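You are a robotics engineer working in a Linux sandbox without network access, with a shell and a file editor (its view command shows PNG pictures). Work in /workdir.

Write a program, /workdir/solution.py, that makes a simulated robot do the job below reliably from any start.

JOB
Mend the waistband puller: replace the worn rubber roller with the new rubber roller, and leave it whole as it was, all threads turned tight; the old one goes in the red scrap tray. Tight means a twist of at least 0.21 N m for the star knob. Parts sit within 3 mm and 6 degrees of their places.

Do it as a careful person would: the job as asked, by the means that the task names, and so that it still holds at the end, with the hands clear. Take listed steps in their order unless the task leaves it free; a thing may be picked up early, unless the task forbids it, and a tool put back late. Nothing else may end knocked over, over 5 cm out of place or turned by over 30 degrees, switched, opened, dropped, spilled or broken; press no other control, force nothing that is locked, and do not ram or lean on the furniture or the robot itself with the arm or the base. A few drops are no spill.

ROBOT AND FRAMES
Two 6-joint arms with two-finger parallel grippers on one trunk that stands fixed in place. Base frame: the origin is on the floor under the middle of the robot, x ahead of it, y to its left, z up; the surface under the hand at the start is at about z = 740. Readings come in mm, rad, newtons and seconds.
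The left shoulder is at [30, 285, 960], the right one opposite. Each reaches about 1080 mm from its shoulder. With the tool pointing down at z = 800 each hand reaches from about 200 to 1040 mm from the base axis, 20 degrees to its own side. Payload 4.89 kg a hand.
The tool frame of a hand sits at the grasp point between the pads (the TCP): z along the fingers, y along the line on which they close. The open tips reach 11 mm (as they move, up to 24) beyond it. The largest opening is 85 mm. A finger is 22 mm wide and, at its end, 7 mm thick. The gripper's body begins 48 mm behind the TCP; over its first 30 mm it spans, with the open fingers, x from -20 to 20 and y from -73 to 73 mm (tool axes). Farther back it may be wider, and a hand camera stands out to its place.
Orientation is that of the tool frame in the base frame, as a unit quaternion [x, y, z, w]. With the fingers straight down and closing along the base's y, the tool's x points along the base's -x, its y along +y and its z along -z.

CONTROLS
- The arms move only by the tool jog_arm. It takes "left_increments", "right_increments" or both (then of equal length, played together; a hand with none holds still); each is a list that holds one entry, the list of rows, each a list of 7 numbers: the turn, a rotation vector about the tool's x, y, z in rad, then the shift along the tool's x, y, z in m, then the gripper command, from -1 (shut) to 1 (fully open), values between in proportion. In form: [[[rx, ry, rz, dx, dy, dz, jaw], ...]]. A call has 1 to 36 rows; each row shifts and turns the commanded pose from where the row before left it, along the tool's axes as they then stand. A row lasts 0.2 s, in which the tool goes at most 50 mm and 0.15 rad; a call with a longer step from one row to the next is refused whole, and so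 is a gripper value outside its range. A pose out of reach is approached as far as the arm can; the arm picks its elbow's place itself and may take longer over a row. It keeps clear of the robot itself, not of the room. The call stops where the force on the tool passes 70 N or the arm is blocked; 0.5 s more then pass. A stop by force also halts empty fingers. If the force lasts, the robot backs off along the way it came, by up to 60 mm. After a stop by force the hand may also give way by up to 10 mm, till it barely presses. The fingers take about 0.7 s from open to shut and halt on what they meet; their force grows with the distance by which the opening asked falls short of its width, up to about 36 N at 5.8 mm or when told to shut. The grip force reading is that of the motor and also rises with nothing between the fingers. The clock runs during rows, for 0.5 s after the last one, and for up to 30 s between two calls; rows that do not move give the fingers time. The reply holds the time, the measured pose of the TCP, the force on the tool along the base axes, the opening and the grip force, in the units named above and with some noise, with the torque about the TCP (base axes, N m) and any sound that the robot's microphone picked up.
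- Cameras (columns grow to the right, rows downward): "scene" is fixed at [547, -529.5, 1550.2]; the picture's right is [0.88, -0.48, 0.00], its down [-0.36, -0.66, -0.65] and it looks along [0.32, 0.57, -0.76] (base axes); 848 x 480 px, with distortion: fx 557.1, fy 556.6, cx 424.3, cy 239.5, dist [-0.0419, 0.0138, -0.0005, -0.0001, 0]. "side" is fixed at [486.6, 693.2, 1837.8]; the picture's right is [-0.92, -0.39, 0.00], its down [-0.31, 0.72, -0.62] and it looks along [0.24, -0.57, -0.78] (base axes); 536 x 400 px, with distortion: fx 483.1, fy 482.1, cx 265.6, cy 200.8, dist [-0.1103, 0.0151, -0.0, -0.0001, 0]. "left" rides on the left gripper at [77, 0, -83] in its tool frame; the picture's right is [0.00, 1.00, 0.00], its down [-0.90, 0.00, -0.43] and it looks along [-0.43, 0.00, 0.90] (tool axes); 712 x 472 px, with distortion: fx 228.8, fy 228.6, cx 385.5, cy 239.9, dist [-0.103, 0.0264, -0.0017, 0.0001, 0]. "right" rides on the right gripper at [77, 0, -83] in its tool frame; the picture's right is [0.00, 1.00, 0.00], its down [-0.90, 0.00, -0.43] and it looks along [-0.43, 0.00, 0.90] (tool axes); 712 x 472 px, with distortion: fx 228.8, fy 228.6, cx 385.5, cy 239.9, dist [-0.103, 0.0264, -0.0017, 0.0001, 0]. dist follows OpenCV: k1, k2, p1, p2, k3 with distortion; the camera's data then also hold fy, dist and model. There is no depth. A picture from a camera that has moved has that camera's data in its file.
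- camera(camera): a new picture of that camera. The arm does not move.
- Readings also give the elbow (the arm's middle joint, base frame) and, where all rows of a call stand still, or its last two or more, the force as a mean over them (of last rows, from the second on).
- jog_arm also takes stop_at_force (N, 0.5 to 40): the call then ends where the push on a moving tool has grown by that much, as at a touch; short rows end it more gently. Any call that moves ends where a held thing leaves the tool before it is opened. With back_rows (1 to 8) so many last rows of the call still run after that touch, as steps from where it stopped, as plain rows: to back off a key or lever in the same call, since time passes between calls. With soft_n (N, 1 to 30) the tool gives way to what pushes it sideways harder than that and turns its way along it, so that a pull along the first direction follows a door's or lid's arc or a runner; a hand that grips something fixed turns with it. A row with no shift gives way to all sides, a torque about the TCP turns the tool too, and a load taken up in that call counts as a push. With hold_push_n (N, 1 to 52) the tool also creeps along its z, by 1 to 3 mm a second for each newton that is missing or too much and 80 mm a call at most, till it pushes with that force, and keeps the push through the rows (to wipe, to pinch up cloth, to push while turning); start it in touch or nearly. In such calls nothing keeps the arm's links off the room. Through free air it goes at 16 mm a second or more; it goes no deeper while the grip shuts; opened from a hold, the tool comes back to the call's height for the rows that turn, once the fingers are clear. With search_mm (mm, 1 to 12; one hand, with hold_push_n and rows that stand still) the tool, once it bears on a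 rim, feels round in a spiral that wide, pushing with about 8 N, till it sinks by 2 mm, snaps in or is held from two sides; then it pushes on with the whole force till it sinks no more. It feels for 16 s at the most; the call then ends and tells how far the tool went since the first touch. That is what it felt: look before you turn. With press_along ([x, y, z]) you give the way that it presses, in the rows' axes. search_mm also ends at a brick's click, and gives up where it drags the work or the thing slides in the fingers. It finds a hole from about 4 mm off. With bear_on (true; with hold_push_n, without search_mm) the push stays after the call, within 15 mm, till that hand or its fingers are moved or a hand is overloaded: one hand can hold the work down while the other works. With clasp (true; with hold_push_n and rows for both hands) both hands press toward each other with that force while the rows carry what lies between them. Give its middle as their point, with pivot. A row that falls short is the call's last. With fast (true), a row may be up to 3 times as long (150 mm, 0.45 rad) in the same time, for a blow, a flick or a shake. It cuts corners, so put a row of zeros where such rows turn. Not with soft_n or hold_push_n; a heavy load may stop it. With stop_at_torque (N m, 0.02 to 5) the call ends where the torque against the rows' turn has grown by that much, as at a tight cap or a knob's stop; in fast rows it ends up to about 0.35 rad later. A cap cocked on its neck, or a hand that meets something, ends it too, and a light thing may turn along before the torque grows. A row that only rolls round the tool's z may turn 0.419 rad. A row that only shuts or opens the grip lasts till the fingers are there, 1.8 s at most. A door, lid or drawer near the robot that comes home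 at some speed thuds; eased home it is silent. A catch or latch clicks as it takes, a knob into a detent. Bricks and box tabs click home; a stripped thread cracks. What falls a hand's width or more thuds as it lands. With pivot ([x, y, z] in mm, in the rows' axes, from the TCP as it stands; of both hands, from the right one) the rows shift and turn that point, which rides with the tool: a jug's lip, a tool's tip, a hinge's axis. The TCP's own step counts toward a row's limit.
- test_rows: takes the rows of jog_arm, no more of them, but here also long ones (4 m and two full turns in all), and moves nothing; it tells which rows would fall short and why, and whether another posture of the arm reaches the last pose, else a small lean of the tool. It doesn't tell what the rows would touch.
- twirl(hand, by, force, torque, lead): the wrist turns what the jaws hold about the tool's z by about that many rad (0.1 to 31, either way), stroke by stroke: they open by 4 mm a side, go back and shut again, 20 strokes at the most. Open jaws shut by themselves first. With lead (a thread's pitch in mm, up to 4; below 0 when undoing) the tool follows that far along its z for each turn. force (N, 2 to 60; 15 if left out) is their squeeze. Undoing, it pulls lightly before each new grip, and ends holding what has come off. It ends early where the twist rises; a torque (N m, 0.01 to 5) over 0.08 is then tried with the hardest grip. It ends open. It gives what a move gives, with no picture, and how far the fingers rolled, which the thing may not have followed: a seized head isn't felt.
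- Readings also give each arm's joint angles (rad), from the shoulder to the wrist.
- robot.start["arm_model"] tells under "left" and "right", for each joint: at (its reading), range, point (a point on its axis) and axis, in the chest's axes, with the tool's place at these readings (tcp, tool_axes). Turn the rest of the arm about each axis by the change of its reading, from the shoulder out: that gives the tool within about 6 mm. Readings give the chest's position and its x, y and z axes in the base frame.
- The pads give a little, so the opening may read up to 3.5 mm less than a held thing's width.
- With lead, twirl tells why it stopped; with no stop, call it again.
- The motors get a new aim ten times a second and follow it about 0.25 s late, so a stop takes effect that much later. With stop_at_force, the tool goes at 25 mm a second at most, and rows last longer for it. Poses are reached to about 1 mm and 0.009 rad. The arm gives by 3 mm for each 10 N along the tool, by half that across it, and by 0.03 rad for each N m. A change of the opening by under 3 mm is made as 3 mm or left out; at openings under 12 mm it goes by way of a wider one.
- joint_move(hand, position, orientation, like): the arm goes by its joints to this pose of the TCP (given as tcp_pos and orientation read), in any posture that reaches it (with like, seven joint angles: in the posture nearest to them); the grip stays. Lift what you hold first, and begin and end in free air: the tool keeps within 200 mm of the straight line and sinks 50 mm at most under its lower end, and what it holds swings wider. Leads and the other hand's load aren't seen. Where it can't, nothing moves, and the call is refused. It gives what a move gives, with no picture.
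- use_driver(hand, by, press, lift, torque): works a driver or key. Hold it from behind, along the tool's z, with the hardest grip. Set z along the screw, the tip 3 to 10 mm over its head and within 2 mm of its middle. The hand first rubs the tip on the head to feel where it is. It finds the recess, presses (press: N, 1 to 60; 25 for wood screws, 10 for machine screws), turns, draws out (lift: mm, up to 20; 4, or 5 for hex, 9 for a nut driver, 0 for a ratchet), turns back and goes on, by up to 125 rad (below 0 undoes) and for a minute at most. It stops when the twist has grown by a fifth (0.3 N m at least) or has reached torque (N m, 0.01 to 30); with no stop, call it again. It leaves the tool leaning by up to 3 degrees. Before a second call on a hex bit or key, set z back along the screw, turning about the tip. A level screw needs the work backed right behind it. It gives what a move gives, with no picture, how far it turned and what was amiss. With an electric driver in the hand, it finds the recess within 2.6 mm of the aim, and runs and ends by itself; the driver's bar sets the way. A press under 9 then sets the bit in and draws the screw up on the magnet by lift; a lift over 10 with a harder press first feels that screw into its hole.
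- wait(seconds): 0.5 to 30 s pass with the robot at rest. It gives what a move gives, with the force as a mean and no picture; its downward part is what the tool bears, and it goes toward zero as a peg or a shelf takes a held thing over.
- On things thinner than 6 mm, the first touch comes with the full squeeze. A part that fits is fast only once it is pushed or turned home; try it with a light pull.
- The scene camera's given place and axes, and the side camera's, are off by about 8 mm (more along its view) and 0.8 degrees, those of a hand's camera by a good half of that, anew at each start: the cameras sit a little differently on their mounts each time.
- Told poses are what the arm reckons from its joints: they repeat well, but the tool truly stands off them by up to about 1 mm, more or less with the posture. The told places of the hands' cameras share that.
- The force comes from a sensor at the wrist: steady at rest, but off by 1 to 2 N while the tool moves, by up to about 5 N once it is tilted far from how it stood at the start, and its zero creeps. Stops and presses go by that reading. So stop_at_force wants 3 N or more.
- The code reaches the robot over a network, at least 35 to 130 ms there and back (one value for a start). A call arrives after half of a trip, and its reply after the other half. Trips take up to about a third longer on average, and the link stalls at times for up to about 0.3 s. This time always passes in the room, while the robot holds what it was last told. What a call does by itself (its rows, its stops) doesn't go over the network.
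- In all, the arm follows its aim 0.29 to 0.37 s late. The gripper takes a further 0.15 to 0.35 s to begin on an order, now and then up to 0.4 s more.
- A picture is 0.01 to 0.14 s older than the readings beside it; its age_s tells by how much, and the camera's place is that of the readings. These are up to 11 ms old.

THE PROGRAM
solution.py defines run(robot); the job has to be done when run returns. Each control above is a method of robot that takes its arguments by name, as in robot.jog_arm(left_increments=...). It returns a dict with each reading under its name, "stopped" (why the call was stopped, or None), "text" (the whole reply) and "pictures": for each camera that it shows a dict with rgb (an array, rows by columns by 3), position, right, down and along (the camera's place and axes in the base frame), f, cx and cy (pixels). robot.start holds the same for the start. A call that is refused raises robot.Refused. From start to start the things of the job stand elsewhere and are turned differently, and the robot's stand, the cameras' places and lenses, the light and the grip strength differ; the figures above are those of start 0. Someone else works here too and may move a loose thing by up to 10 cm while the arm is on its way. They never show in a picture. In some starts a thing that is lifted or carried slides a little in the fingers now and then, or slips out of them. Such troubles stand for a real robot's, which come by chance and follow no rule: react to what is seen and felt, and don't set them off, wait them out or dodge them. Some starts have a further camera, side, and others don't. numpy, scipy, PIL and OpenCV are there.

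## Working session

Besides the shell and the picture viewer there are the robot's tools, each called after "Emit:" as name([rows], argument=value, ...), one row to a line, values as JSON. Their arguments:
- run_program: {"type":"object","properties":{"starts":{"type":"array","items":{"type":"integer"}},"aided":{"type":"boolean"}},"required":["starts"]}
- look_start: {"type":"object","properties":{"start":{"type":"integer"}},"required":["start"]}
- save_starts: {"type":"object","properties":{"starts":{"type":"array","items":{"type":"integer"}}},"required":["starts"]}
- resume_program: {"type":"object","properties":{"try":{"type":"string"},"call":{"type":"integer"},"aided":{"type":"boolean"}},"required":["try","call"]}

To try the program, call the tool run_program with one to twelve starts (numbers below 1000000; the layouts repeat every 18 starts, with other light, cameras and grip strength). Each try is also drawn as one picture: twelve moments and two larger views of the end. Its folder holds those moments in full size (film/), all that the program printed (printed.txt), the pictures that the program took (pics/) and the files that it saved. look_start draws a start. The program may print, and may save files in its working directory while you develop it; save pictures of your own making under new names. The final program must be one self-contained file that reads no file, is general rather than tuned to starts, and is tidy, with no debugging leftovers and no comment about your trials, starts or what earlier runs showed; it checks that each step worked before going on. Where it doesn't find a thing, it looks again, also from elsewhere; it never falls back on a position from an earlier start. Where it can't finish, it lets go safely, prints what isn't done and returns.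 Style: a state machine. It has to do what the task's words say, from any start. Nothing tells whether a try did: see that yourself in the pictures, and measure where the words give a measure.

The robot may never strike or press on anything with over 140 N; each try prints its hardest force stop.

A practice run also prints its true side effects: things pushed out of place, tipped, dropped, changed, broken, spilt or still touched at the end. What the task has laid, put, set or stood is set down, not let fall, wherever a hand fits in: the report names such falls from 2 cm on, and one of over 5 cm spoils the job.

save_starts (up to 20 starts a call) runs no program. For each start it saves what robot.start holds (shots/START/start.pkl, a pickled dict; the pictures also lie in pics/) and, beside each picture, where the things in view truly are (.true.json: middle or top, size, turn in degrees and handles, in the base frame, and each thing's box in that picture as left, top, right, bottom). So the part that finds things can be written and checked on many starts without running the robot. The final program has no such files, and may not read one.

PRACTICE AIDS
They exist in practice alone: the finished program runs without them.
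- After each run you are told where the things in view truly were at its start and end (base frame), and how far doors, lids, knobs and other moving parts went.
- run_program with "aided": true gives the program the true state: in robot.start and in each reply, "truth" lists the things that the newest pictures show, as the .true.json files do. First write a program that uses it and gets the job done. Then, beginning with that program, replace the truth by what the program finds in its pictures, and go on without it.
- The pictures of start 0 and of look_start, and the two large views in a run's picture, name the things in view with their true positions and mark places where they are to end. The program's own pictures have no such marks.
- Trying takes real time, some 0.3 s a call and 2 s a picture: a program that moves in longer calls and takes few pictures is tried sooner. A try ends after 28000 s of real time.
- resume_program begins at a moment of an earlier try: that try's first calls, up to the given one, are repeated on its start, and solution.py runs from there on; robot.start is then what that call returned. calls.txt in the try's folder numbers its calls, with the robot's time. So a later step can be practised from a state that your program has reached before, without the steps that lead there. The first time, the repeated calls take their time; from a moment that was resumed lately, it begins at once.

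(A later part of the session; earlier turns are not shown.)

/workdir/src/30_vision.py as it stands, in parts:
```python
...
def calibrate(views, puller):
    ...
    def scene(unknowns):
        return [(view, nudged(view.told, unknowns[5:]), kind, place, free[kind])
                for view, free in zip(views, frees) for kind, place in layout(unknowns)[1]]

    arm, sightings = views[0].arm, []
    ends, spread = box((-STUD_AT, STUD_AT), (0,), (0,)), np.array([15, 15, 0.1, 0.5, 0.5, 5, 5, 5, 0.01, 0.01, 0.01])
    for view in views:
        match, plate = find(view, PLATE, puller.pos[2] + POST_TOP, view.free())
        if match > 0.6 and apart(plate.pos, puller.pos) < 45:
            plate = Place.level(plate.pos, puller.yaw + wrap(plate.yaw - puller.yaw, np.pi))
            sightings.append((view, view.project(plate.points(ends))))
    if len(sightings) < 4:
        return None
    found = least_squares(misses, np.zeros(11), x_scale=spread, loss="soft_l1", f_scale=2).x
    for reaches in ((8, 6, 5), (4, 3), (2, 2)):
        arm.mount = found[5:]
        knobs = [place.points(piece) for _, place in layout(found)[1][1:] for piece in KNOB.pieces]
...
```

```bash
cd /workdir && cat src/60_job.py; cat build.sh dev/hook.py
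```

```text
# ------------------------------------------------------------------------------- the state machine

class Job:
    """Each state is a method that does one step and returns the next state."""
    MOST_TROUBLES, MOST_PLANS = 20, 80

    def __init__(self, robot):
        self.robot, self.bench = robot, Bench()
        self.arms = [Arm(robot, "left"), Arm(robot, "right")]
        self.part = self.goal = self.grip = None  # the move in hand
        self.hold = None                          # the part's place in the tool frame
        self.target = self.put_pose = None        # where it is going, and the hand's pose there
        self.troubles = self.plans = self.misses = 0

    def work(self):
        state = self.survey
        while state:
            try:
                state = state()
            except (Trouble, self.robot.Refused) as trouble:
                print(f"{state.__name__}: {trouble}")
                self.troubles += 1
                hopeless = self.troubles > self.MOST_TROUBLES or not self.bench.overviews
                state = None if state == self.give_up else self.give_up if hopeless else self.recover

    # ---- getting about

    @property
    def travel_height(self):
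        return self.bench.table + TRAVEL_HEIGHT

    def holds(self):
        return self.arm.read("grip_force") > 10 and abs(self.arm.opening - self.part.kind.width) < 6

    def is_clear(self, arm, poses, margin):
        """Whether the hand, and what it holds, can go straight from each pose to the next."""
        points = hand_points(arm.opening)
        if self.hold and arm is self.arm:
            points = np.vstack([points, self.hold.points(np.vstack(self.part.kind.pieces))])
        columns = self.bench.obstacles(self.part if self.hold else None)
        poses = [arm.unwound(pose) for pose in poses]
        for start, end in zip(poses, poses[1:]):
            count = int(np.linalg.norm(end.pos - start.pos) / 15 + abs(end.yaw - start.yaw) / 0.15) + 2
            for pose in (start.toward(end, share) for share in np.linspace(0, 1, count)):
                if arm.posture(pose)[1] < 0 or clearance(pose.place.points(points), columns) < margin:
                    return False
        return True

    def travel(self, arm, pose):
        """Brings a hand to a pose over the table, round the card if need be, with the other arm out of the way."""
        for other in self.arms:
            if other is not arm and apart(other.aim.pos, other.home.pos) > 5:
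                self.travel_alone(other, other.home)
        self.travel_alone(arm, pose)

    def travel_alone(self, arm, pose):
        start = arm.pose
        routes = [[pose]] + [[start.shifted((-back, 0, 0)), pose.shifted((-back, 0, 0)), pose] for back in (50, 100, 180)]
        clear = (route for margin in (20, 8, 2) for route in routes
                 if not self.bench.puller or self.is_clear(arm, [start] + route, margin))
        for step in next(clear, routes[-1]):
            arm.go(step)

    def lookouts(self):
        """Poses from which the hands' cameras take in the whole table."""
        return [(arm, Pose(np.array([x, y * arm.sign, self.bench.table + z]), yaw * arm.sign, tilt))
                for x, y, z, yaw, tilt in ((560, 170, 290, 0, 0.5), (600, 60, 330, 0, 0.3), (620, 330, 280, -0.5, 0.3),
                                           (680, 330, 280, 0.7, 0.2), (560, 170, 280, 0, 0))
                for arm in self.arms]

    def poses_round(self, arm, point):
        """Poses from which a hand's camera sees that point from four sides."""
        swing = heading(point - arm.shoulder)
        for side, height in ((0, 175), (-1.45, 190), (1.45, 190), (2.7 * arm.sign, 210)):
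            for back in range(50, 260, 10):
                pose = Pose(point - about_z(swing)[:, 0] * back + about_z(swing + side)[:, 0] * 40, swing + side)
                pose = pose.at_height(self.bench.table + height)
                if arm.spare(pose) > 15 and self.is_clear(arm, [pose, pose], 30):
                    yield pose
                    break

    def look_from(self, arm, pose):
        self.travel(arm, pose)
        arm.set_opening(85)
        return arm.look()

    # ---- finding things

    def survey(self):
        """Finds the puller and the card from afar."""
        bench, views = self.bench, []
        for arm, pose in self.lookouts():
            arm.go(pose)
            views.append(arm.look())
            if len(views) % 2:
                continue
            match, plate = best(find(view, PLATE, bench.table + POST_TOP, view.free()) for view in views)
            if match > 0.6:
                bench.set_puller(Place.level((*plate.pos[:2], bench.table), plate.yaw))
                hidden = bench.solids(bench.others()) + bench.frame()
                match, card = best(find_card(view, bench.table, view.free(hidden)) for view in views)
                bench.card = card if match > 0.4 else None
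            if bench.card:
                break
            for other in self.arms:
                other.go(other.home)
        if not bench.puller:
            raise Trouble("the puller is nowhere to be seen")
        self.views = views
        return self.gauge

    def gauge(self):
        """Looks at the puller from all sides with each hand, to place it and to learn how the cameras sit."""
        bench, far, near = self.bench, self.views, []
        for arm in sorted(self.arms, key=lambda arm: -apart(arm.shoulder, bench.puller.pos)):
            near += [self.look_from(arm, pose) for pose in self.poses_round(arm, bench.puller.pos)]
            self.arm = arm
        self.calibrate(far + near)
        self.feel_table()
        self.calibrate(far + near)
        bench.orient_puller(far + near)
        if bench.card:
            bench.refit_card(far + near)
        bench.overviews = far
        for thing in (bench.tray, bench.new):
            bench.spot(thing, far + near)
        return self.choose

    def calibrate(self, views):
        bench = self.bench
        for arm in sorted(self.arms, key=lambda arm: arm is self.arm):
            result = calibrate([view for view in views if view.arm is arm], Place.level((*bench.puller.pos[:2], bench.table), bench.puller.yaw))
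            if not result:
                raise Trouble(f"the views of the {arm.side} hand do not agree on the puller")
            bench.set_puller(result[0], [knob.yaw for knob in result[1]])

    def feel_table(self):
        """Learns the table's height by a light touch on the bearing plate."""
        bench, arm = self.bench, self.arm
        poses = [Pose(bench.puller.points((along, 0, TRAVEL_HEIGHT)), bench.puller.yaw + side)
                 for along in (-44, 44) for side in (-np.pi / 2, np.pi / 2)]
        pose = max(poses, key=lambda pose: min(arm.spare(pose), 20) - abs(arm.posture(pose)[2]))
        self.travel(arm, pose)
        arm.set_opening(0)
        touched = arm.feel(bench.table + PLATE_TOP + tip_reach(0) - 15, force=4, speed=12)
        table = arm.height - tip_reach(0) - PLATE_TOP
        arm.go(pose)
        if not touched or abs(table - bench.table) > 15:
            raise Trouble("the bearing plate is not where it was seen")
        bench.table = table

    def search(self):
        """Looks for what is lost: round where it was last, round the puller, and then over the whole table."""
        bench = self.bench
        thing = next(thing for thing in bench.things if thing.where == "lost")
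        points = [place.pos for place in (thing.place, bench.puller) if place]
        stops = [(arm, pose) for point in points for arm in sorted(self.arms, key=lambda arm: apart(arm.shoulder, point))
                 for pose in self.poses_round(arm, point)]
        for arm, pose in stops[:4] + self.lookouts()[:2] + stops[4:] + self.lookouts()[2:]:
            view = self.look_from(arm, pose)
            self.arm = arm
            if bench.spot(thing, [view]):
                return self.choose
        print(f"search: the {thing.name} is nowhere to be seen")
        return self.give_up

    # ---- deciding

    def choose(self):
        """Picks the next move from how things stand."""
        bench = self.bench
        if any(thing.where == "lost" for thing in bench.things):
            return self.search
        if bench.worn.where == "seat":
            self.part = next(part for part in (*bench.knobs, bench.plate, bench.gear, bench.worn) if part.where == "seat")
            self.goal = "tray" if self.part is bench.worn else "table"
        elif bench.worn.where != "tray":
            self.part, self.goal = bench.worn, "tray"
        else:
            self.part = next((part for part in (bench.new, bench.gear, bench.plate, *bench.knobs) if not part.fitted), None)
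            self.goal = "seat"
        self.misses = 0
        return self.plan if self.part else self.inspect

    def plan(self):
        """Picks a grip. If none serves for the whole move, the part goes to a better place on the table first."""
        self.plans += 1
        planner = Planner(self.bench, self.arms, self.part)
        self.grip, _ = planner.grip_for(self.goal, self.arm)
        if not self.grip and self.goal != "table":
            self.goal = "table"
            self.grip, _ = planner.grip_for(self.goal, self.arm)
        if not self.grip or self.plans > self.MOST_PLANS:
            print(f"plan: there is no way to move the {self.part.name}")
            return self.give_up
        self.arm = self.grip.arm
        return self.approach

    # ---- moving a part

    def approach(self):
        """Brings the hand over the part, and looks whether it is still there."""
        bench, part = self.bench, self.part
        expected = part.place
        view = self.look_from(self.arm, self.grip.pose(part).at_height(self.travel_height))
        if not bench.confirm(part, view, part.where, expected):
            part.where = "lost"
            bench.spot(part, [view])
            return self.choose
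        before = [thing.place for thing in bench.others(part)]
        bench.notice(view, part)
        twist = wrap(part.place.yaw - expected.yaw, np.pi) if part.kind is PLATE or part.place.lean > 1 else 0.0
        unchanged = [id(thing.place) for thing in bench.others(part)] == [id(place) for place in before]
        if not unchanged or apart(part.place.pos, expected.pos) > 4 or abs(twist) > 0.08:
            return self.choose
        self.grip = replace(self.grip, yaw=self.grip.yaw + twist)
        return self.take

    def take(self):
        """Comes down round the part and shuts the fingers."""
        arm, part = self.arm, self.part
        pose = self.grip.pose(part)
        arm.set_opening(self.grip.opening)
        arm.go(pose.at_height(self.travel_height - 5))
        if arm.feel(pose.pos[2]):
            if arm.height > pose.pos[2] + 3:
                part.where = "lost"
                raise Trouble(f"something is in the way of the fingers at the {part.name}")
            arm.feel(arm.height + 1)
        arm.set_opening(0)
        if not self.holds():
            part.where = "lost"
            raise Trouble(f"the fingers missed the {part.name}")
        seated, part.where = part.where == "seat", "hand"
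        self.expect_hold()
        self.measure_hold(SETTLED)
        if seated and not part.gauge:
            for same in (part, self.bench.new) if part is self.bench.worn else (part,):
                same.seat, same.gauge = Place.level((*part.place.pos[:2], part.seat.pos[2]), part.place.yaw), arm
        if seated and part.kind is KNOB:
            return self.screw if self.goal == "seat" else self.unscrew
        return self.lift

    def expect_hold(self):
        """Takes the part to be where it was seen, but drawn into the middle between the pads and square to them."""
        place = self.part.place
        if self.part.kind is PLATE or place.lean > 1:
            place = Place(place.pos, about_z(wrap(self.arm.aim.yaw - place.yaw, np.pi)) @ place.axes)
        hold = self.arm.place.local(place)
        self.hold = right_way_up(Place(hold.pos * (1, 0, 1), hold.axes))

    def measure_hold(self, spread):
        """Looks how the part sits between the fingers."""
        part, view = self.part, self.arm.look()
        match, hold = best(measure_hold(view, part.kind, Place(self.hold.pos, self.hold.axes @ phase), spread)
                           for phase in phases(part.kind))
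        if match > 0.3:
            self.hold = hold
        part.place = view.tool.then(self.hold)
        return view

    def unscrew(self):
        arm, rolled = self.arm, 0.0
        for _ in range(8):
            more, why = arm.twirl(by=-31, force=30, lead=-THREAD_PITCH)
            rolled += more
            if "come off" in why or rolled > 2 * np.pi * (THREAD_TURNS + 3):
                break
        arm.set_opening(0)
        return self.lift

    def lift(self):
        """Draws the part straight up, off its pin or off the table."""
        if not self.holds():
            raise Trouble(f"the {self.part.name} is not between the fingers")
        if self.arm.feel(self.travel_height, force=15 if self.part.kind is KNOB else 40):
            raise Trouble(f"the {self.part.name} does not come free")
        return self.carry

    def carry(self):
        """Brings the part over its goal, and works out the hand's pose there from how it now sits in the fingers."""
        bench, arm, part = self.bench, self.arm, self.part
        for _ in range(5):
            effort, self.target, yaw = Planner(bench, self.arms, part).put(arm, self.hold, self.grip.opening, self.goal)
            if effort == np.inf and self.goal != "table":
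                self.goal = "table"
                continue
            if effort == np.inf:
                break
            self.put_pose = holding(self.hold, self.target.pos, yaw)
            if self.is_over(self.put_pose) and _:
                return self.insert if self.goal == "seat" else self.set_down
            self.travel(arm, self.put_pose.at_height(self.travel_height))
            if not self.holds():
                raise Trouble(f"the {part.name} has slipped out")
            view = self.measure_hold(SLID)
            if self.goal == "tray" and not (bench.confirm(bench.tray, view, "loose", bench.tray.place)
                                            or bench.spot(bench.tray, [view])):
                bench.tray.where, self.goal = "lost", "table"
            bench.notice(view, part)
        raise Trouble(f"there is no place to put the {part.name}")

    def is_over(self, pose):
        now = self.arm.pose
        return apart(now.pos, pose.pos) < 12 and abs(wrap(now.yaw - pose.yaw)) < 0.3 and abs(now.tilt - pose.tilt) < 0.1

    def set_down(self):
        """Lowers the part until the table or the tray takes its weight."""
        arm, pose = self.arm, self.put_pose
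        arm.go(pose.at_height(self.travel_height - 5))
        if not arm.feel(pose.pos[2] - 10, force=4) or arm.height > pose.pos[2] + 8:
            raise Trouble(f"the {self.part.name} did not come to rest where it should")
        return self.release

    def insert(self):
        """Lowers the part onto its pin. Where it lands on the pin's top, it feels round for the way in."""
        arm, part, pose = self.arm, self.part, self.put_pose
        rim = part.pin_top - (self.target.pos[2] - part.kind.height / 2)
        arm.go(pose.shifted(UP * (rim + 8)), speed=50)
        for push in (10, 14, 25, None):
            arm.feel(pose.pos[2] - 3, force=6)
            if arm.height < pose.pos[2] + 1.8 or not push:
                break
            arm.find_hole(push, 4)
        if not self.holds():
            raise Trouble(f"the {part.name} has slipped out")
        self.measure_hold(SLID)
        if apart(part.place.pos, self.target.pos) > 5 or abs(part.place.pos[2] - self.target.pos[2]) > 2.5:
            raise Trouble(f"the {part.name} did not go home on its pin")
        return self.screw if part.kind is KNOB else self.release

    def screw(self):
        """Runs the knob down until it is tight."""
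        arm, part = self.arm, self.part
        for _ in range(8):
            _, why = arm.twirl(by=31, force=30, lead=THREAD_PITCH, torque=TIGHTEN_TO)
            if "rose to the torque" in why:
                return self.test_tight
        raise Trouble(f"the {part.name} does not draw tight")

    def test_tight(self):
        """Tries the knob with the wrist: it has to be down on the plate and to bear the twist without turning."""
        arm, part = self.arm, self.part
        arm.set_opening(0)
        twist = arm.try_twist(TIGHTEN_TO)
        if twist < TIGHT:
            raise Trouble(f"the {part.name} bears only {twist:.2f} N m")
        self.target = part.seat
        return self.release

    def release(self):
        self.arm.set_opening(self.grip.opening)
        self.part.where, self.part.place, self.hold = "lost", self.target, None
        self.arm.take_aim()
        if self.arm.feel(self.travel_height, force=10):
            raise Trouble("the hand is caught on something")
        return self.verify

    def verify(self):
        """Looks whether the part stands where it was put."""
        bench, part = self.bench, self.part
        self.arm.set_opening(85)
        view = self.arm.look()
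        if bench.confirm(part, view, "loose" if self.goal == "table" else self.goal, self.target):
            part.fitted = self.goal == "seat"
        else:
            bench.spot(part, [view])
        return self.choose

    # ---- when something is amiss, and at the end

    def recover(self):
        """Frees the hand. A part that it still holds is tried once more, or else put on the table."""
        for arm in self.arms:
            arm.take_aim()
        arm, part = self.arm, self.part
        if self.hold:
            part.place = arm.place.then(self.hold)
            if self.holds() and not arm.feel(self.travel_height, force=15) and self.holds():
                self.misses += 1
                self.goal = self.goal if self.misses < 2 else "table"
                return self.carry
            if self.holds():
                arm.feel(self.bench.table, force=4)
            part.where, self.hold = "lost", None
        if self.grip and arm.opening < self.grip.opening:
            arm.set_opening(self.grip.opening)
        if arm.height < self.travel_height - 1:
            arm.feel(self.travel_height, force=15)
        return self.choose

    def inspect(self):
        """A last look at the whole job."""
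        return self.finish

    def finish(self):
        for arm in self.arms:
            self.travel_alone(arm, arm.home)
        print("Done: the new roller is in, both knobs are tight, and the worn roller is in the scrap tray.")

    def give_up(self):
        """Says what is left, sets down what the hand holds, and draws the arms back."""
        bench, arm = self.bench, self.arm
        left = [f"fit the {part.name}" for part in (bench.new, bench.gear, bench.plate, *bench.knobs) if not part.fitted]
        print("Not done:", ", ".join(["put the worn roller in the scrap tray"] * (bench.worn.where != "tray") + left))
        if self.hold:
            if self.holds():
                arm.feel(bench.table, force=4)
            self.hold = None
            arm.set_opening(self.grip.opening)
        if arm.height < self.travel_height - 1:
            arm.feel(self.travel_height, force=15)
        for arm in self.arms:
            self.travel_alone(arm, arm.home)


def run(robot):
    Job(robot).work()
#!/bin/bash
# build.sh [dev]
cd /workdir
cat src/*.py > solution.py
if [ "$1" = dev ]; then
  echo; python3 - >> solution.py <<'P'
import re
s=open('/workdir/src/60_job.py').read()
defs=set(re.findall(r'    def (\w+)\(self\):',s))
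st=sorted(n for n in defs if re.search(r'(return|else|state =) self\.%s\b(?![(.])'%n,s))
print('\n_STATES =',st)
P
  cat dev/hook.py >> solution.py
  [ -n "$2" ] && cat $2 >> solution.py
fi
python3 -c "import solution; print(getattr(solution,'_STATES',''))"; wc -l solution.py


# ---- practice only
import pickle, traceback, time, functools, os
_LOG = dict(log=[]); _LINES = []; _CTX = dict(state="", job=None, truth=None)
def say(*a): _LINES.append(" ".join(str(x) for x in a))
np.set_printoptions(precision=1, suppress=True, linewidth=200)
_NAMES = {"worn roller": "worn rubber roller", "new roller": "new rubber roller", "nylon gear": "nylon gear", "bearing plate": "bearing plate", "first star knob": "star knob", "second star knob": "star knob", "scrap tray": "red scrap tray"}
def _plain(p): return None if p is None else (p.pos, p.axes)
class _Proxy:
    def __init__(s, r): s.r = r; s.start = r.start; s.Refused = r.Refused; s.n = 0; s.t = 0
    def __getattr__(s, name):
        def call(**kw):
            s.n += 1
            r = getattr(s.r, name)(**kw); job = _CTX["job"]
            if name == "camera":
                c = kw["camera"]; p = r["pictures"][c]; arm = [a for a in job.arms if a.side == c][0]; _CTX["truth"] = r.get("truth")
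                b = job.bench
                _LOG["log"].append(dict(cam=c, tag=_CTX["state"], call=s.n, truth=r.get("truth") or [], opening=arm.opening, mount=arm.mount.copy(), white=arm.white,
                    part=job.part.name if job.part else None, hold=_plain(job.hold), goal=job.goal, table=b.table, puller=_plain(b.puller), card=_plain(b.card),
                    things={t.name: (t.where, _plain(t.place), _plain(t.seat)) for t in b.things},
                    pic={k: v for k, v in p.items() if k != "rgb"}, png=cv2.imencode(".png", p["rgb"][..., ::-1])[1]))
                say("     #%d picture %d" % (s.n, len(_LOG["log"]) - 1))
            else:
                s.t = r["t"]
                h = kw.get("hand") or ("left" if "left_increments" in kw else "right")
                opts = {k: v for k, v in kw.items() if not k.endswith("increments") and k not in ("hand", "press_along")}
                extra = [x for x in r["text"].split("\n") if not x.startswith(("left_", "right_", "t:", "chest")) and "joints allow" not in x]
                if opts or extra:
                    say("     #%d" % s.n, name, h[0], opts, r[h + "_tcp_pos"], "F", r[h + "_force"], "Tz", r[h + "_ft_torque"][2], "open", r[h + "_opening"], " | ".join(extra)[:330])
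            return r
        return call
def _wrap(name):
    f = getattr(Job, name)
    @functools.wraps(f)
    def g(self):
        _CTX["state"] = name; t0 = time.process_time()
        say("%s t=%.0f #%d %s -> %s" % (name.upper(), self.robot.t, self.robot.n, self.part.name if self.part else "", self.goal))
        try: return f(self)
        except Trouble as e: say("  TROUBLE", e); raise
        finally:
            p = self.part
            if name == "plan" and self.grip: say("     grip %s yaw %.0f tilt %.2f open %.0f goal %s cpu %.1f" % (self.grip.arm.side, np.degrees(wrap(self.grip.yaw)), self.grip.tilt, self.grip.opening, self.goal, time.process_time() - t0))
            if name == "gauge": say("     table %.1f" % self.bench.table, "puller", self.bench.puller.pos, "%.2f" % np.degrees(self.bench.puller.yaw), "card", self.bench.card and (self.bench.card.pos, round(np.degrees(self.bench.card.yaw))), [(t.name, t.where, t.place and t.place.pos) for t in (self.bench.new, self.bench.tray)])
            if name in ("approach", "take", "carry", "insert", "verify", "search") and p and p.place:
                T = [t for t in _CTX["truth"] or [] if t["name"] == _NAMES[p.name]]
                T = min(T, key=lambda t: apart(t["centre"], p.place.pos)) if T else None
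                say("     est", p.where, p.place.pos, "yaw %.1f lean %.1f" % (np.degrees(p.place.yaw), np.degrees(p.place.lean)), "hold", self.hold and self.hold.pos, "true", T and (T["centre"], T["yaw"], T["tilt"]))
    setattr(Job, name, g)
for _n in _STATES: _wrap(_n)
def _spy(name):
    f = globals()[name]
    def g(*a, **k):
        r = f(*a, **k); _CTX.setdefault("m", []).append(r[0]); return r
    globals()[name] = g
_confirm = Bench.confirm
def _c(self, thing, view, where, place):
    _CTX["m"] = []; r = _confirm(self, thing, view, where, place)
    say("     confirm", thing.name, where, r, "match %.2f" % max(_CTX["m"])); return r
Bench.confirm = _c; _spy("refine")
_spot = Bench.spot
def _s(self, thing, views):
    _CTX["m"] = []; r = _spot(self, thing, views)
    say("     spot", thing.name, r, thing.where, r and (thing.place.pos, "lean %.0f" % np.degrees(thing.place.lean)), "match %.2f" % max(_CTX["m"] + [0])); return r
Bench.spot = _s
def run(robot):
    r = _Proxy(robot); job = _CTX["job"] = Job(r)
    _LOG["start"] = {k: v for k, v in robot.start.items() if k != "pictures"}
    _LOG["start"]["pictures"] = {c: {k: v for k, v in p.items() if k != "rgb"} for c, p in robot.start["pictures"].items()}
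    try: job.work()
    except Exception: traceback.print_exc(); say(traceback.format_exc())
    finally:
        open("trace.txt", "w").write("\n".join(_LINES) + "\n")
        L = _LOG["log"]
        for k in range(0, len(L), 50): pickle.dump(dict(start=_LOG["start"], log=L[k:k + 50]), open("log%d.pkl" % (k // 50), "wb"))
```

```bash
cd /workdir && cat dev/lib.py dev/t4.py && sed -i 's/if match > 0.6 and apart(plate.pos, puller.pos) < 45:/if match > 0.35 and apart(plate.pos, puller.pos) < 45:/' src/30_vision.py && time python3 dev/t4.py 2>&1 | tail -70
```

```text
import pickle,glob,cv2,numpy as np,sys,types,time
np.set_printoptions(precision=2, suppress=True, linewidth=200)
src=''.join(open(f).read() for f in sorted(glob.glob('/workdir/src/*.py')))
open('/workdir/dev/sol.py','w').write(src)
sys.path.insert(0,'/workdir/dev')
import sol
from sol import *
def files(p='data/01[12]*.pkl'): return sorted(glob.glob(p),key=lambda s:int(s.split('start')[1][:-4]))
def pic(l): return dict(l['pic'],rgb=np.ascontiguousarray(cv2.imdecode(l['png'],1)[...,::-1]))
def fakearm(D,side):
    st=D['start']; tool=Place(np.array(st[side+'_tcp_pos']),Rotation.from_quat(st[side+'_orientation']).as_matrix())
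    lo=[l for l in D['log'] if l['cam']==side][0]
    return types.SimpleNamespace(side=side,tool_from_camera=camera_of(st['pictures'][side]).local(tool),white=white_point(pic(lo)['rgb']),mount=np.zeros(6),opening=85.)
def view(l,arm):
    arm.opening=l['opening']; return View(pic(l),arm)
def truths(D):
    T={}
    for l in D['log']:
        for t in l['truth']: T.setdefault(t['name'],t)
    return T
def draw(v,items,crop=None,s=3,free=None,gamma=.8,size=None):
    im=(np.clip(v.rgb,0,1.1)/1.1)**gamma*255; im=im[...,::-1].astype(np.uint8).copy()
    if free is not None: im[~free]=(im[~free]*.7+(60,0,60)).astype(np.uint8)
    im=cv2.resize(im,None,fx=s,fy=s,interpolation=cv2.INTER_CUBIC); P=[]
    for kind,place in items:
        p,n=v.outline(kind,place); u=v.project(place.points(p)); P.append(u)
        for a in u: cv2.circle(im,tuple(np.round((a+.5)*s-.5).astype(int).tolist()),0 if s<4 else 1,(0,255,0),-1)
    if crop=='auto':
        P=np.vstack(P); c=(P.min(0)+P.max(0))/2; h=max((P.max(0)-P.min(0)).max()/2+12,25)
        M=np.float32([[1,0,-(c[0]-h)*s],[0,1,-(c[1]-h)*s]]); im=cv2.warpAffine(im,M,(int(2*h*s),)*2)
        if size: im=cv2.resize(im,(size,size),interpolation=cv2.INTER_AREA)
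    elif crop: im=im[crop[1]*s:crop[3]*s,crop[0]*s:crop[2]*s]
    return im
def sheet(ims,cols,out='v/a.png',labels=None):
    H=max(i.shape[0] for i in ims); W=max(i.shape[1] for i in ims); rows=(len(ims)+cols-1)//cols
    S=np.zeros((rows*H,cols*W,3),np.uint8)
    for k,i in enumerate(ims):
        S[k//cols*H:k//cols*H+i.shape[0],k%cols*W:k%cols*W+i.shape[1]]=i
        if labels: cv2.putText(S,labels[k],(k%cols*W+3,k//cols*H+13),0,0.45,(0,255,255),1)
    cv2.imwrite(out,S)
from lib import *
ims=[];lab=[]
for f in files():
    D=pickle.load(open(f,'rb')); T=truths(D); c=np.array(T['bearing plate']['centre'],float)
    for side in ('left','right'):
        arm=fakearm(D,side); t=time.time()
        V=[view(l,arm) for l in D['log'] if l['cam']==side and l['tag'] in('lookout','calib')]
        v=V[0]; s,p=find(v,PLATE,813,v.free()); out='%s %s plate %.2f %s %.1f'%(f[9:-4],side[0],s,(p.pos-c)[:2].round(),np.degrees(wrap(p.yaw+np.pi/2,np.pi)))
        pl=Place.level(p.pos-UP*78,p.yaw)
        bodies=lambda pl:[pl.points(b) for b in FRAME+[box((-93,93),(-23,23),(24,102))]]
        s,card=find_card(v,740,v.free(bodies(pl))); out+=' card %.2f %s %.0f'%(s,card.pos[:2].round(),np.degrees(card.yaw))
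        pl,th=calibrate(V,pl); out+=' cal %s %.2f'%((pl.pos-c)[:2].round(1),np.degrees(wrap(pl.yaw+np.pi/2,np.pi)))
        fr=[w.free(bodies(pl)) for w in V]
        mv=lambda u: Place.level(card.pos+(*u[:2],0),card.yaw+u[2])
        card=mv(fit(lambda u:[(w,w.camera,CARD,mv(u),q) for w,q in zip(V,fr)],np.zeros(3),(20,20,.1),(12,8,5,3)))
        out+=' card %s %.0f'%(card.pos[:2].round(),np.degrees(card.yaw))
        for name,kind in (('new rubber roller',NEW),('red scrap tray',TRAY)):
            q=np.array(T[name].get('centre',T[name].get('top'))); out+=' '+name[:3]
            for w in V:
                s,p=find(w,kind,740,w.free(bodies(pl)+[card.points(CARD.pieces[0])]))
                out+=' -' if s<.5 else ' %d/%.0f%s'%(s*100,apart(p.pos,q),'L'*(p.lean>1))
        print(out,'%.0fs'%(time.time()-t))
        if side=='left' and len(ims)<6: ims+=[draw(w,[(CARD,card)],None,1,free=q) for w,q in ((V[0],fr[0]),(V[3],fr[3]))]
sheet(ims,3)
start0 l plate 0.89 [-3.  2.] -0.0 card 0.83 [1035.  -99.] -5 cal [-1.  -0.1] 0.30 card [1033.  -98.] -5 new 99/2 - - - - red 73/5 - 65/24 53/2 59/22 3s
start0 r plate 0.84 [-9. -3.] -0.1 card 0.81 [1023. -100.] -5 cal [-0.4  0.4] 0.14 card [1035.  -97.] -5 new 99/1 99/0 96/1 - 99/1 red 91/2 - 64/4 78/3 - 4s
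start1 l plate 0.80 [ 7. -0.] 1.6 card 0.50 [1063.  -95.] -16 cal [ 0.1 -0.4] -0.04 card [1058.  -99.] -16 new - - - 84/0 - red 82/2 - - - 85/2 4s
start1 r plate 0.82 [ 9. -4.] 0.3 card 0.63 [1068.  -99.] -17 cal [ 0.3 -0. ] 0.07 card [1057.  -93.] -16 new 99/2 - 99/1 - 94/1 red 89/1 - - 51/1 70/4 4s
start3 l plate 0.89 [  1. -14.] 1.1 card 0.58 [1033.  109.] -9 cal [-0.  -0.3] -0.22 card [1028.  123.] -9 new - 97/1 - 96/1 - red 75/3 - 82/5 78/3 81/4 3s
start3 r plate 0.82 [2. 3.] 0.0 card 0.46 [1038.  131.] -9 cal [0.2 0. ] 0.08 card [1028.  125.] -9 new 98/2 99/0 97/0 91/0 97/0 red 78/2 - - - 58/2 4s
start4 l plate 0.88 [-2.  3.] -0.4 card 0.75 [1005.   31.] -3 cal [0.5 0.6] -0.24 card [1007.   29.] -3 new 99/1 99/1 99/2 - 99/1 red 76/5 - 63/6 - - 4s
start4 r plate 0.86 [ 0. -6.] -0.1 card 0.46 [1016.   24.] -3 cal [-0.5 -0.5] 0.15 card [1014.   31.] -3 new 99/1 99/1 97/0 99/0 99/1 red 74/5 - 62/5 - 52/0 3s
start5 l plate 0.82 [-5.  3.] 0.3 card 0.82 [1048.  -57.] 1 cal [-0.2 -0.3] 0.10 card [1046.  -55.] 2 new - 84/1 94/1 92/1 90/1 red 73/1 - 55/4 69/2 61/5 3s
start5 r plate 0.79 [-2. -7.] 0.3 card 0.81 [1041.  -63.] 2 cal [0.4 0.2] -0.18 card [1047.  -56.] 1 new - 90/1 97/0 85/1 84/1 red 84/1 - 53/9 79/5 - 4s
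start6 l plate 0.88 [-12.  -4.] 0.0 card 0.82 [989. 116.] -4 cal [0.1 0.3] 0.12 card [1002.  122.] -4 new 99/1 97/0 98/1 - - red 85/2 - 69/22 - 64/7 4s
start6 r plate 0.79 [-4. -9.] 0.0 card 0.80 [995. 110.] -5 cal [0.2 0.1] 0.04 card [1003.  120.] -4 new 100/1 96/0 93/0 - 98/1 red 93/1 - - - - 3s
start8 l plate 0.81 [ 2. -8.] 0.5 card 0.38 [1022. -241.] -12 cal [0.2 0.3] 0.06 card [1019. -209.] -16 new - 97/0 - - 98/0 red 89/2 - - 70/3 55/2 3s
start8 r plate 0.91 [-9. -5.] -0.2 card 0.82 [1005. -211.] -18 cal [-0.3  0.6] 0.36 card [1010. -202.] -16 new - 99/1 - 96/1 - red 98/3 - - - - 4s
start10 l plate 0.89 [-2.  3.] 1.2 card 0.77 [1076.  -38.] -5 cal [-0.1  0.6] 0.19 card [1073.  -37.] -4 new 84/13L 98/1 98/1 99/1 98/1 red 77/4 - 77/3 - 67/6 4s
start10 r plate 0.86 [ 8. -3.] 0.6 card 0.71 [1121.  -43.] -5 cal [0.4 0.2] 0.04 card [1107.  -42.] -5 new 90/12L 99/0 98/1 93/1 96/0 red 92/1 - 52/13 - - 4s
start11 l plate 0.87 [ 5. -5.] -0.1 card 0.72 [1013. -209.] -10 cal [0.5 0.3] 0.07 card [1026. -209.] -13 new 99/1 96/0 97/0 98/1 94/1 red 86/5 - - - 62/5 4s
start11 r plate 0.89 [-4. -4.] 0.8 card 0.52 [1031. -217.] -13 cal [-0.2 -0.1] 0.10 card [1027. -212.] -13 new 99/1 99/1 99/0 99/0 98/0 red 90/3 - - - 68/6 4s
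start12 l plate 0.80 [-0.  8.] 0.2 card 0.53 [ 925. -226.] -1 cal [-0.1  0.4] 0.41 card [ 925. -231.] -3 new 99/1 99/1 99/1 100/1 99/0 red 87/5 - 56/5 79/4 56/5 4s
start12 r plate 0.85 [ 8. -7.] 0.2 card 0.46 [ 982. -178.] -19 cal [-0.4  0.8] 0.13 card [ 973. -183.] -19 new 100/1 99/1 99/1 100/1 99/1 red 97/5 - 56/22 - - 4s
start13 l plate 0.82 [-4. -3.] 1.4 card 0.84 [ 943. -144.] -2 cal [0.2 0.5] 0.09 card [ 944. -139.] -3 new 99/2 92/0 97/1 - 97/0 red 78/4 - 62/21 53/21 76/5 4s
start13 r plate 0.85 [-15.  -9.] 1.6 card 0.86 [ 924. -151.] 0 cal [-0.3  0.2] -0.02 card [ 944. -139.] -3 new 99/1 99/1 - 68/11L 98/0 red 78/2 - 55/6 - 59/4 4s
start14 l plate 0.67 [-14.  -9.] -0.7 card 0.53 [1065.   -1.] -3 cal [-0.1  0.5] 0.25 card [1089.    5.] -1 new - 97/2 98/2 99/2 98/2 red 94/3 54/7 - 62/5 56/4 4s
start14 r plate 0.95 [13.  4.] 0.9 card 0.14 [1143.    6.] -0 cal [-0.4  0. ] 0.01 card [1115.   15.] -9 new - 99/1 - 99/2 - red 95/4 - 84/6 86/22 59/5 4s
start15 l plate 0.80 [-2.  6.] -0.1 card 0.82 [1034.   42.] -4 cal [0.2 0. ] -0.03 card [1038.   37.] -4 new 99/2 98/1 98/1 - - red 82/1 - - 58/2 72/3 4s
start15 r plate 0.87 [-4. -0.] 0.0 card 0.68 [1038.   36.] -5 cal [ 0.4 -1.3] -0.31 card [1037.   34.] -4 new 99/2 56/7L - - 98/2 red 98/2 - - 63/10 54/1 4s
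start17 l plate 0.82 [-7. -9.] 0.5 card 0.75 [945. -99.] 2 cal [-0.5  0. ] 0.35 card [950. -90.] 1 new 98/3 - 95/1 85/11L - red 78/6 - 54/25 85/25 51/21 4s
start17 r plate 0.86 [-3. -9.] 0.2 card 0.82 [ 948. -101.] 3 cal [-0.3 -0.2] 0.03 card [953. -91.] 1 new 98/2 99/1 99/0 - 98/0 red 87/3 - - - 63/8 4s
real	1m44.016s
user	2m22.248s
sys	0m0.446s
```

```bash
cd /workdir && ./build.sh dev
```

```text
['approach', 'carry', 'choose', 'finish', 'gauge', 'give_up', 'insert', 'inspect', 'lift', 'plan', 'recover', 'release', 'screw', 'search', 'set_down', 'survey', 'take', 'test_tight', 'unscrew', 'verify']
1485 solution.py
```

Emit:
run_program(starts=[0,2,4,9], aided=true)

```text
start 0: the program ran to its end; ended at 638 s after 101 calls; force stops 0; side effects: none; picture: runs/013_start0/film.png
truly, at the start (base frame, mm): new rubber roller middle [847.0, -292.0, 758.0], turned 43.0 degrees; nylon gear middle [870.0, -123.0, 806.0], turned -90.0 degrees; bearing plate middle [870.0, -100.0, 818.0], turned -90.0 degrees; star knob middle [870.0, -23.0, 832.0], turned -90.0 degrees; star knob middle [870.0, -177.0, 832.0], turned -90.0 degrees; worn rubber roller middle [870.0, -123.0, 782.0], turned -90.0 degrees; red scrap tray top [860.0, 213.0, 744.0], turned -105.0 degrees
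truly, at the end (base frame, mm): new rubber roller middle [847.0, -292.0, 758.0], turned 43.0 degrees; nylon gear middle [870.0, -123.0, 806.0], turned -90.0 degrees; bearing plate middle [870.0, -100.0, 818.0], turned -90.0 degrees; star knob middle [761.0, -20.0, 749.0], turned -75.0 degrees; star knob middle [761.0, -121.0, 749.0], turned -91.0 degrees; worn rubber roller middle [870.0, -123.0, 782.0], turned -90.0 degrees; red scrap tray top [860.0, 213.0, 744.0], turned -105.0 degrees
carry: there is no place to put the second star knob
carry: there is no place to put the second star knob
carry: there is no place to put the second star knob
carry: there is no place to put the second star knob
carry: there is no place to put the second star knob
carry: there is no place to put the second star knob
carry: there is no place to put the second star knob
carry: there is no place to put the second star knob
carry: there is no place to put the second star knob
carry: there is no place to put the second star knob
carry: there is no place to put the second star knob
carry: there is no place to put the second star knob
carry: there is no place to put the second star knob
carry: there is no place to put the second star knob
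carry: there is no place to put the second star knob
carry: there is no place to put the second star knob
carry: there is no place to put the second star knob
carry: there is no place to put the second star knob
carry: there is no place to put the second star knob
carry: there is no place to put the second star knob
carry: there is no place to put the second star knob
Not done: put the worn roller in the scrap tray, fit the new roller, fit the nylon gear, fit the bearing plate, fit the first star knob, fit the second star knob

start 2: the program ran to its end; ended at 7177 s after 2726 calls; force stops 0; side effects: none; picture: runs/013_start2/film.png
truly, at the start (base frame, mm): new rubber roller middle [720.0, -196.0, 758.0], turned 79.0 degrees; nylon gear middle [820.0, -23.0, 806.0], turned -90.0 degrees; bearing plate middle [820.0, 0.0, 818.0], turned -90.0 degrees; star knob middle [820.0, 77.0, 832.0], turned -90.0 degrees; star knob middle [820.0, -77.0, 832.0], turned -90.0 degrees; worn rubber roller middle [820.0, -23.0, 782.0], turned -90.0 degrees; red scrap tray top [851.0, 300.0, 744.0], turned -63.0 degrees; red scrap tray middle [851.0, 300.0, 755.0], turned -63.0 degrees
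truly, at the end (base frame, mm): new rubber roller middle [720.0, -196.0, 758.0], turned 79.0 degrees; nylon gear middle [722.0, 20.0, 746.0], turned -135.0 degrees; bearing plate middle [621.0, 40.0, 745.0], turned -90.0 degrees; star knob middle [718.0, 140.0, 749.0], turned -75.0 degrees; star knob middle [699.0, -80.0, 749.0], turned -74.0 degrees; worn rubber roller middle [660.0, 220.0, 758.0], turned 15.0 degrees; red scrap tray top [851.0, 300.0, 744.0], turned -63.0 degrees
take: the fingers missed the worn roller
plan: there is no way to move the worn roller
Not done: put the worn roller in the scrap tray, fit the new roller, fit the nylon gear, fit the bearing plate, fit the first star knob, fit the second star knob

start 4: the program ran to its end; ended at 6688 s after 2551 calls; force stops 0; side effects: none; picture: runs/013_start4/film.png
truly, at the start (base frame, mm): new rubber roller middle [726.0, -54.0, 758.0], turned 170.0 degrees; nylon gear middle [820.0, 77.0, 806.0], turned -90.0 degrees; bearing plate middle [820.0, 100.0, 818.0], turned -90.0 degrees; star knob middle [820.0, 177.0, 832.0], turned -90.0 degrees; star knob middle [820.0, 23.0, 832.0], turned -90.0 degrees; worn rubber roller middle [820.0, 77.0, 782.0], turned -90.0 degrees; red scrap tray top [752.0, 323.0, 744.0], turned -59.0 degrees; red scrap tray middle [752.0, 323.0, 755.0], turned -59.0 degrees
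truly, at the end (base frame, mm): new rubber roller middle [726.0, -54.0, 758.0], turned 170.0 degrees; nylon gear middle [620.0, -82.0, 746.0], turned -45.0 degrees; bearing plate middle [599.0, 100.0, 745.0], turned -90.0 degrees; star knob middle [695.0, 159.0, 749.0], turned -75.0 degrees; star knob middle [696.0, 42.0, 749.0], turned -107.0 degrees; worn rubber roller middle [660.0, 219.0, 758.0], turned -15.0 degrees; red scrap tray top [752.0, 323.0, 744.0], turned -59.0 degrees; red scrap tray middle [752.0, 323.0, 755.0], turned -59.0 degrees
take: the fingers missed the worn roller
plan: there is no way to move the worn roller
Not done: put the worn roller in the scrap tray, fit the new roller, fit the nylon gear, fit the bearing plate, fit the first star knob, fit the second star knob

start 9: the program ran to its end; ended at 85 s after 30 calls; force stops 0; side effects: none; picture: runs/013_start9/film.png
truly, at the start (base frame, mm): new rubber roller middle [835.0, -265.0, 758.0], turned 54.0 degrees; nylon gear middle [870.0, -123.0, 806.0], turned -90.0 degrees; bearing plate middle [870.0, -100.0, 818.0], turned -90.0 degrees; star knob middle [870.0, -23.0, 832.0], turned -90.0 degrees; star knob middle [870.0, -177.0, 832.0], turned -90.0 degrees; worn rubber roller middle [870.0, -123.0, 782.0], turned -90.0 degrees; red scrap tray top [797.0, 202.0, 744.0], turned -114.0 degrees; red scrap tray middle [797.0, 202.0, 755.0], turned -114.0 degrees
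truly, at the end (base frame, mm): new rubber roller middle [835.0, -265.0, 758.0], turned 54.0 degrees; nylon gear middle [870.0, -123.0, 806.0], turned -90.0 degrees; bearing plate middle [870.0, -100.0, 818.0], turned -90.0 degrees; star knob middle [870.0, -23.0, 832.0], turned -90.0 degrees; star knob middle [870.0, -177.0, 832.0], turned -90.0 degrees; worn rubber roller middle [870.0, -123.0, 782.0], turned -90.0 degrees; red scrap tray top [797.0, 202.0, 744.0], turned -114.0 degrees
gauge: the views of the left hand do not agree on the puller
Not done: put the worn roller in the scrap tray, fit the new roller, fit the nylon gear, fit the bearing plate, fit the first star knob, fit the second star knob
```

```bash
cd /workdir && ls runs | tail -5 && ls runs/013_start0 runs/013_start2 | head -40 && cut -c1-260 runs/013_start0/trace.txt | head -120
```

```text
012_start8
013_start0
013_start2
013_start4
013_start9
runs/013_start0:
calls.txt
film
film.png
log0.pkl
pics
printed.txt
solution.py
trace.txt

runs/013_start2:
calls.txt
film
film.png
log0.pkl
log1.pkl
log10.pkl
log11.pkl
log12.pkl
log13.pkl
log14.pkl
log15.pkl
log2.pkl
log3.pkl
log4.pkl
log5.pkl
log6.pkl
log7.pkl
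log8.pkl
log9.pkl
pics
printed.txt
solution.py
trace.txt
SURVEY t=0 #0  -> None
     #2 picture 0
     #4 picture 1
GAUGE t=5 #4  -> None
     #7 picture 2
     #9 picture 3
     #15 picture 4
     #17 picture 5
     #22 picture 6
     #24 picture 7
     #27 picture 8
     #30 picture 9
     #33 jog_arm r {'stop_at_force': 4} [869.9, -144.3, 847.2] F [-0.3, -0.1, 1.0] Tz 0.0 open 0.0 stopped in row 17 (right hand): the force on the tool changed by as much as was asked; the commanded pose now lies on the row's line, as far along as the tool go
     spot scrap tray True loose (array([852.6, 210.8, 755. ]), 'lean 0') match 0.95
     spot new roller True loose (array([ 847.2, -291.3,  758. ]), 'lean 0') match 1.00
     table 740.0 puller [869.6 -99.3 740. ] -89.71 card (array([1033.7,  -97.8,  872.5]), -5) [('new roller', 'loose', array([ 847.2, -291.3,  758. ])), ('scrap tray', 'loose', array([852.6, 210.8, 755. ]))]
CHOOSE t=96 #34  -> None
PLAN t=96 #34 first star knob -> table
     grip right yaw 15 tilt 0.00 open 49 goal table cpu 0.3
APPROACH t=96 #34 first star knob -> table
     #37 picture 10
     confirm first star knob seat True match 0.97
     est seat [869.8 -22.1 832.5] yaw 109.5 lean 0.0 hold None true ([870.0, -23.0, 832.0], -90.0, 0)
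TAKE t=107 #37 first star knob -> table
     #40 jog_arm r {'stop_at_force': 5.0} [869.7, -22.4, 849.7] F [-0.4, -0.2, 0.1] Tz 0.0 open 49.2 
     #42 picture 11
     est hand [869.8 -22.3 832.5] yaw 109.8 lean 0.0 hold [ 0.  -0.  17.5] true ([870.0, -23.0, 832.0], -90.0, 0)
UNSCREW t=115 #42 first star knob -> table
     #43 twirl r {'by': -31, 'force': 30, 'lead': -1.0} [869.9, -22.3, 853.2] F [-0.7, 0.1, 0.3] Tz -0.04 open 45.2 fingers rolled: -15.184 | strokes: 6
     #44 twirl r {'by': -31, 'force': 30, 'lead': -1.0} [870.3, -22.4, 854.8] F [-0.2, 0.1, 0.2] Tz -0.02 open 45.2 fingers rolled: -12.566 | strokes: 5
     #45 twirl r {'by': -31, 'force': 30, 'lead': -1.0} [870.9, -22.4, 861.7] F [-0.4, 0.0, 0.2] Tz -0.02 open 30.4 fingers rolled: -12.566 | strokes: 5 | stopped: it has come off its thread and is still held
LIFT t=314 #45 first star knob -> table
     #46 jog_arm r {'stop_at_force': 15} [871.1, -22.4, 882.2] F [-0.2, 0.0, -0.3] Tz -0.03 open 30.4 
CARRY t=316 #46 first star knob -> table
     #51 picture 12
     est hand [761.8 -19.2 862.8] yaw -175.2 lean 2.7 hold [-1.4 -0.1 19.3] true ([761.0, -20.0, 864.0], -75.0, 1)
SET_DOWN t=327 #51 first star knob -> table
     #53 jog_arm r {'stop_at_force': 4} [758.8, -20.7, 767.8] F [-0.1, 0.4, 1.2] Tz -0.02 open 30.4 stopped in row 30 (right hand): the force on the tool changed by as much as was asked; the commanded pose now lies on the row's line, as far along as the tool g
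RELEASE t=335 #53 first star knob -> table
     #55 jog_arm r {'stop_at_force': 10} [757.8, -21.0, 881.2] F [-0.7, 0.1, 0.0] Tz -0.05 open 49.2 
VERIFY t=344 #55 first star knob -> table
     #57 picture 13
     confirm first star knob loose True match 0.94
     est loose [760.2 -19.7 749.5] yaw 4.3 lean 0.0 hold None true ([761.0, -20.0, 749.0], -75.0, 0)
CHOOSE t=346 #57 first star knob -> table
PLAN t=346 #57 second star knob -> table
     grip right yaw 0 tilt 0.00 open 49 goal table cpu 0.3
APPROACH t=346 #57 second star knob -> table
     #62 picture 14
     confirm second star knob seat True match 0.96
     est seat [ 869.8 -176.5  832.5] yaw 110.0 lean 0.0 hold None true ([870.0, -177.0, 832.0], -90.0, 0)
TAKE t=353 #62 second star knob -> table
     #65 jog_arm r {'stop_at_force': 5.0} [870.3, -176.3, 849.9] F [-0.3, -0.1, 0.4] Tz -0.02 open 49.2 
     #67 picture 15
     est hand [ 869.7 -176.3  832.7] yaw 170.0 lean 0.3 hold [ 0.6 -0.1 17.7] true ([870.0, -177.0, 832.0], -90.0, 0)
UNSCREW t=361 #67 second star knob -> table
     #68 twirl r {'by': -31, 'force': 30, 'lead': -1.0} [869.9, -176.8, 852.4] F [-0.5, 0.1, 0.3] Tz -0.02 open 46.0 fingers rolled: -12.235 | strokes: 6
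     #69 twirl r {'by': -31, 'force': 30, 'lead': -1.0} [869.9, -176.4, 854.5] F [-0.9, 0.1, -0.2] Tz -0.02 open 46.7 fingers rolled: -12.566 | strokes: 5
     #70 twirl r {'by': -31, 'force': 30, 'lead': -1.0} [870.1, -176.5, 856.0] F [-0.5, 0.2, 0.4] Tz -0.01 open 46.7 fingers rolled: -12.566 | strokes: 5
     #71 twirl r {'by': -31, 'force': 30, 'lead': -1.0} [870.4, -176.3, 861.3] F [-0.5, 0.0, -0.3] Tz -0.02 open 31.2 fingers rolled: -3.142 | strokes: 2 | stopped: it has come off its thread and is still held
LIFT t=574 #71 second star knob -> table
     #72 jog_arm r {'stop_at_force': 15} [870.1, -176.2, 882.0] F [-1.0, 0.1, -0.1] Tz -0.05 open 31.2 
CARRY t=576 #72 second star knob -> table
     #74 picture 16
  TROUBLE there is no place to put the second star knob
     est hand [ 760.7 -121.2  868.5] yaw -153.3 lean 12.9 hold [ 0.2 -1.5 13.6] true ([761.0, -121.0, 864.0], -91.0, 0)
RECOVER t=584 #74 second star knob -> table
     #75 jog_arm r {'stop_at_force': 15} [761.1, -119.9, 882.7] F [-0.5, 0.0, -0.1] Tz -0.02 open 31.2 
CARRY t=586 #75 second star knob -> table
  TROUBLE there is no place to put the second star knob
     est hand [ 760.9 -121.5  868. ] yaw -153.3 lean 12.9 hold [ 0.2 -1.5 13.6] true ([761.0, -121.0, 864.0], -91.0, 0)
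RECOVER t=586 #75 second star knob -> table
     #76 jog_arm r {'stop_at_force': 15} [761.0, -120.2, 881.6] F [-0.7, -0.3, -0.1] Tz 0.0 open 31.2 
CARRY t=588 #76 second star knob -> table
  TROUBLE there is no place to put the second star knob
     est hand [ 761.  -121.3  869.1] yaw -153.3 lean 12.9 hold [ 0.2 -1.5 13.6] true ([761.0, -121.0, 864.0], -91.0, 0)
RECOVER t=588 #76 second star knob -> table
     #77 jog_arm r {'stop_at_force': 15} [761.0, -120.2, 881.6] F [-0.6, 0.0, 0.0] Tz -0.01 open 31.2 
CARRY t=589 #77 second star knob -> table
  TROUBLE there is no place to put the second star knob
     est hand [ 760.9 -121.6  868. ] yaw -153.3 lean 12.9 hold [ 0.2 -1.5 13.6] true ([761.0, -121.0, 864.0], -91.0, 0)
RECOVER t=589 #77 second star knob -> table
     #78 jog_arm r {'stop_at_force': 15} [760.8, -120.1, 882.5] F [-0.5, -0.3, -0.3] Tz -0.01 open 31.2 
CARRY t=590 #78 second star knob -> table
  TROUBLE there is no place to put the second star knob
     est hand [ 760.9 -121.6  868. ] yaw -153.3 lean 12.9 hold [ 0.2 -1.5 13.6] true ([761.0, -121.0, 864.0], -91.0, 0)
RECOVER t=590 #78 second star knob -> table
     #79 jog_arm r {'stop_at_force': 15} [760.8, -120.1, 882.4] F [-0.6, -0.2, -0.3] Tz -0.01 open 31.2 
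CARRY t=592 #79 second star knob -> table
  TROUBLE there is no place to put the second star knob
     est hand [ 760.7 -121.5  868.9] yaw -153.3 lean 12.9 hold [ 0.2 -1.5 13.6] true ([761.0, -121.0, 864.0], -91.0, 0)
RECOVER t=592 #79 second star knob -> table
     #80 jog_arm r {'stop_at_force': 15} [761.1, -120.1, 881.6] F [-0.5, -0.1, -0.2] Tz 0.0 open 31.2 
CARRY t=593 #80 second star knob -> table
  TROUBLE there is no place to put the second star knob
     est hand [ 760.7 -121.5  868.8] yaw -153.3 lean 12.9 hold [ 0.2 -1.5 13.6] true ([761.0, -121.0, 864.0], -91.0, 0)
RECOVER t=593 #80 second star knob -> table
     #81 jog_arm r {'stop_at_force': 15} [761.1, -120.1, 881.6] F [-0.7, -0.1, 0.0] Tz 0.0 open 31.2 
CARRY t=595 #81 second star knob -> table
  TROUBLE there is no place to put the second star knob
     est hand [ 761.  -121.5  868. ] yaw -153.3 lean 12.9 hold [ 0.2 -1.5 13.6] true ([761.0, -121.0, 864.0], -91.0, 0)
RECOVER t=595 #81 second star knob -> table
     #82 jog_arm r {'stop_at_force': 15} [761.1, -120.1, 882.5] F [-0.3, 0.1, -0.4] Tz -0.02 open 31.2 
CARRY t=596 #82 second star knob -> table
  TROUBLE there is no place to put the second star knob
     est hand [ 761.  -121.5  868. ] yaw -153.3 lean 12.9 hold [ 0.2 -1.5 13.6] true ([761.0, -121.0, 864.0], -91.0, 0)
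RECOVER t=596 #82 second star knob -> table
     #83 jog_arm r {'stop_at_force': 15} [760.9, -120.1, 881.4] F [-0.3, 0.1, -0.1] Tz 0.0 open 31.2 
CARRY t=598 #83 second star knob -> table
  TROUBLE there is no place to put the second star knob
     est hand [ 761.  -121.5  868.9] yaw -153.3 lean 12.9 hold [ 0.2 -1.5 13.6] true ([761.0, -121.0, 864.0], -91.0, 0)
RECOVER t=598 #83 second star knob -> table
     #84 jog_arm r {'stop_at_force': 15} [761.0, -120.1, 882.4] F [-0.5, 0.4, -0.2] Tz -0.01 open 31.2 
CARRY t=599 #84 second star knob -> table
  TROUBLE there is no place to put the second star knob
     est hand [ 760.8 -121.5  867.8] yaw -153.3 lean 12.9 hold [ 0.2 -1.5 13.6] true ([761.0, -121.0, 864.0], -91.0, 0)
RECOVER t=599 #84 second star knob -> table
     #85 jog_arm r {'stop_at_force': 15} [761.0, -120.1, 882.3] F [-0.3, 0.5, -0.2] Tz -0.01 open 31.2 
CARRY t=600 #85 second star knob -> table
  TROUBLE there is no place to put the second star knob
```

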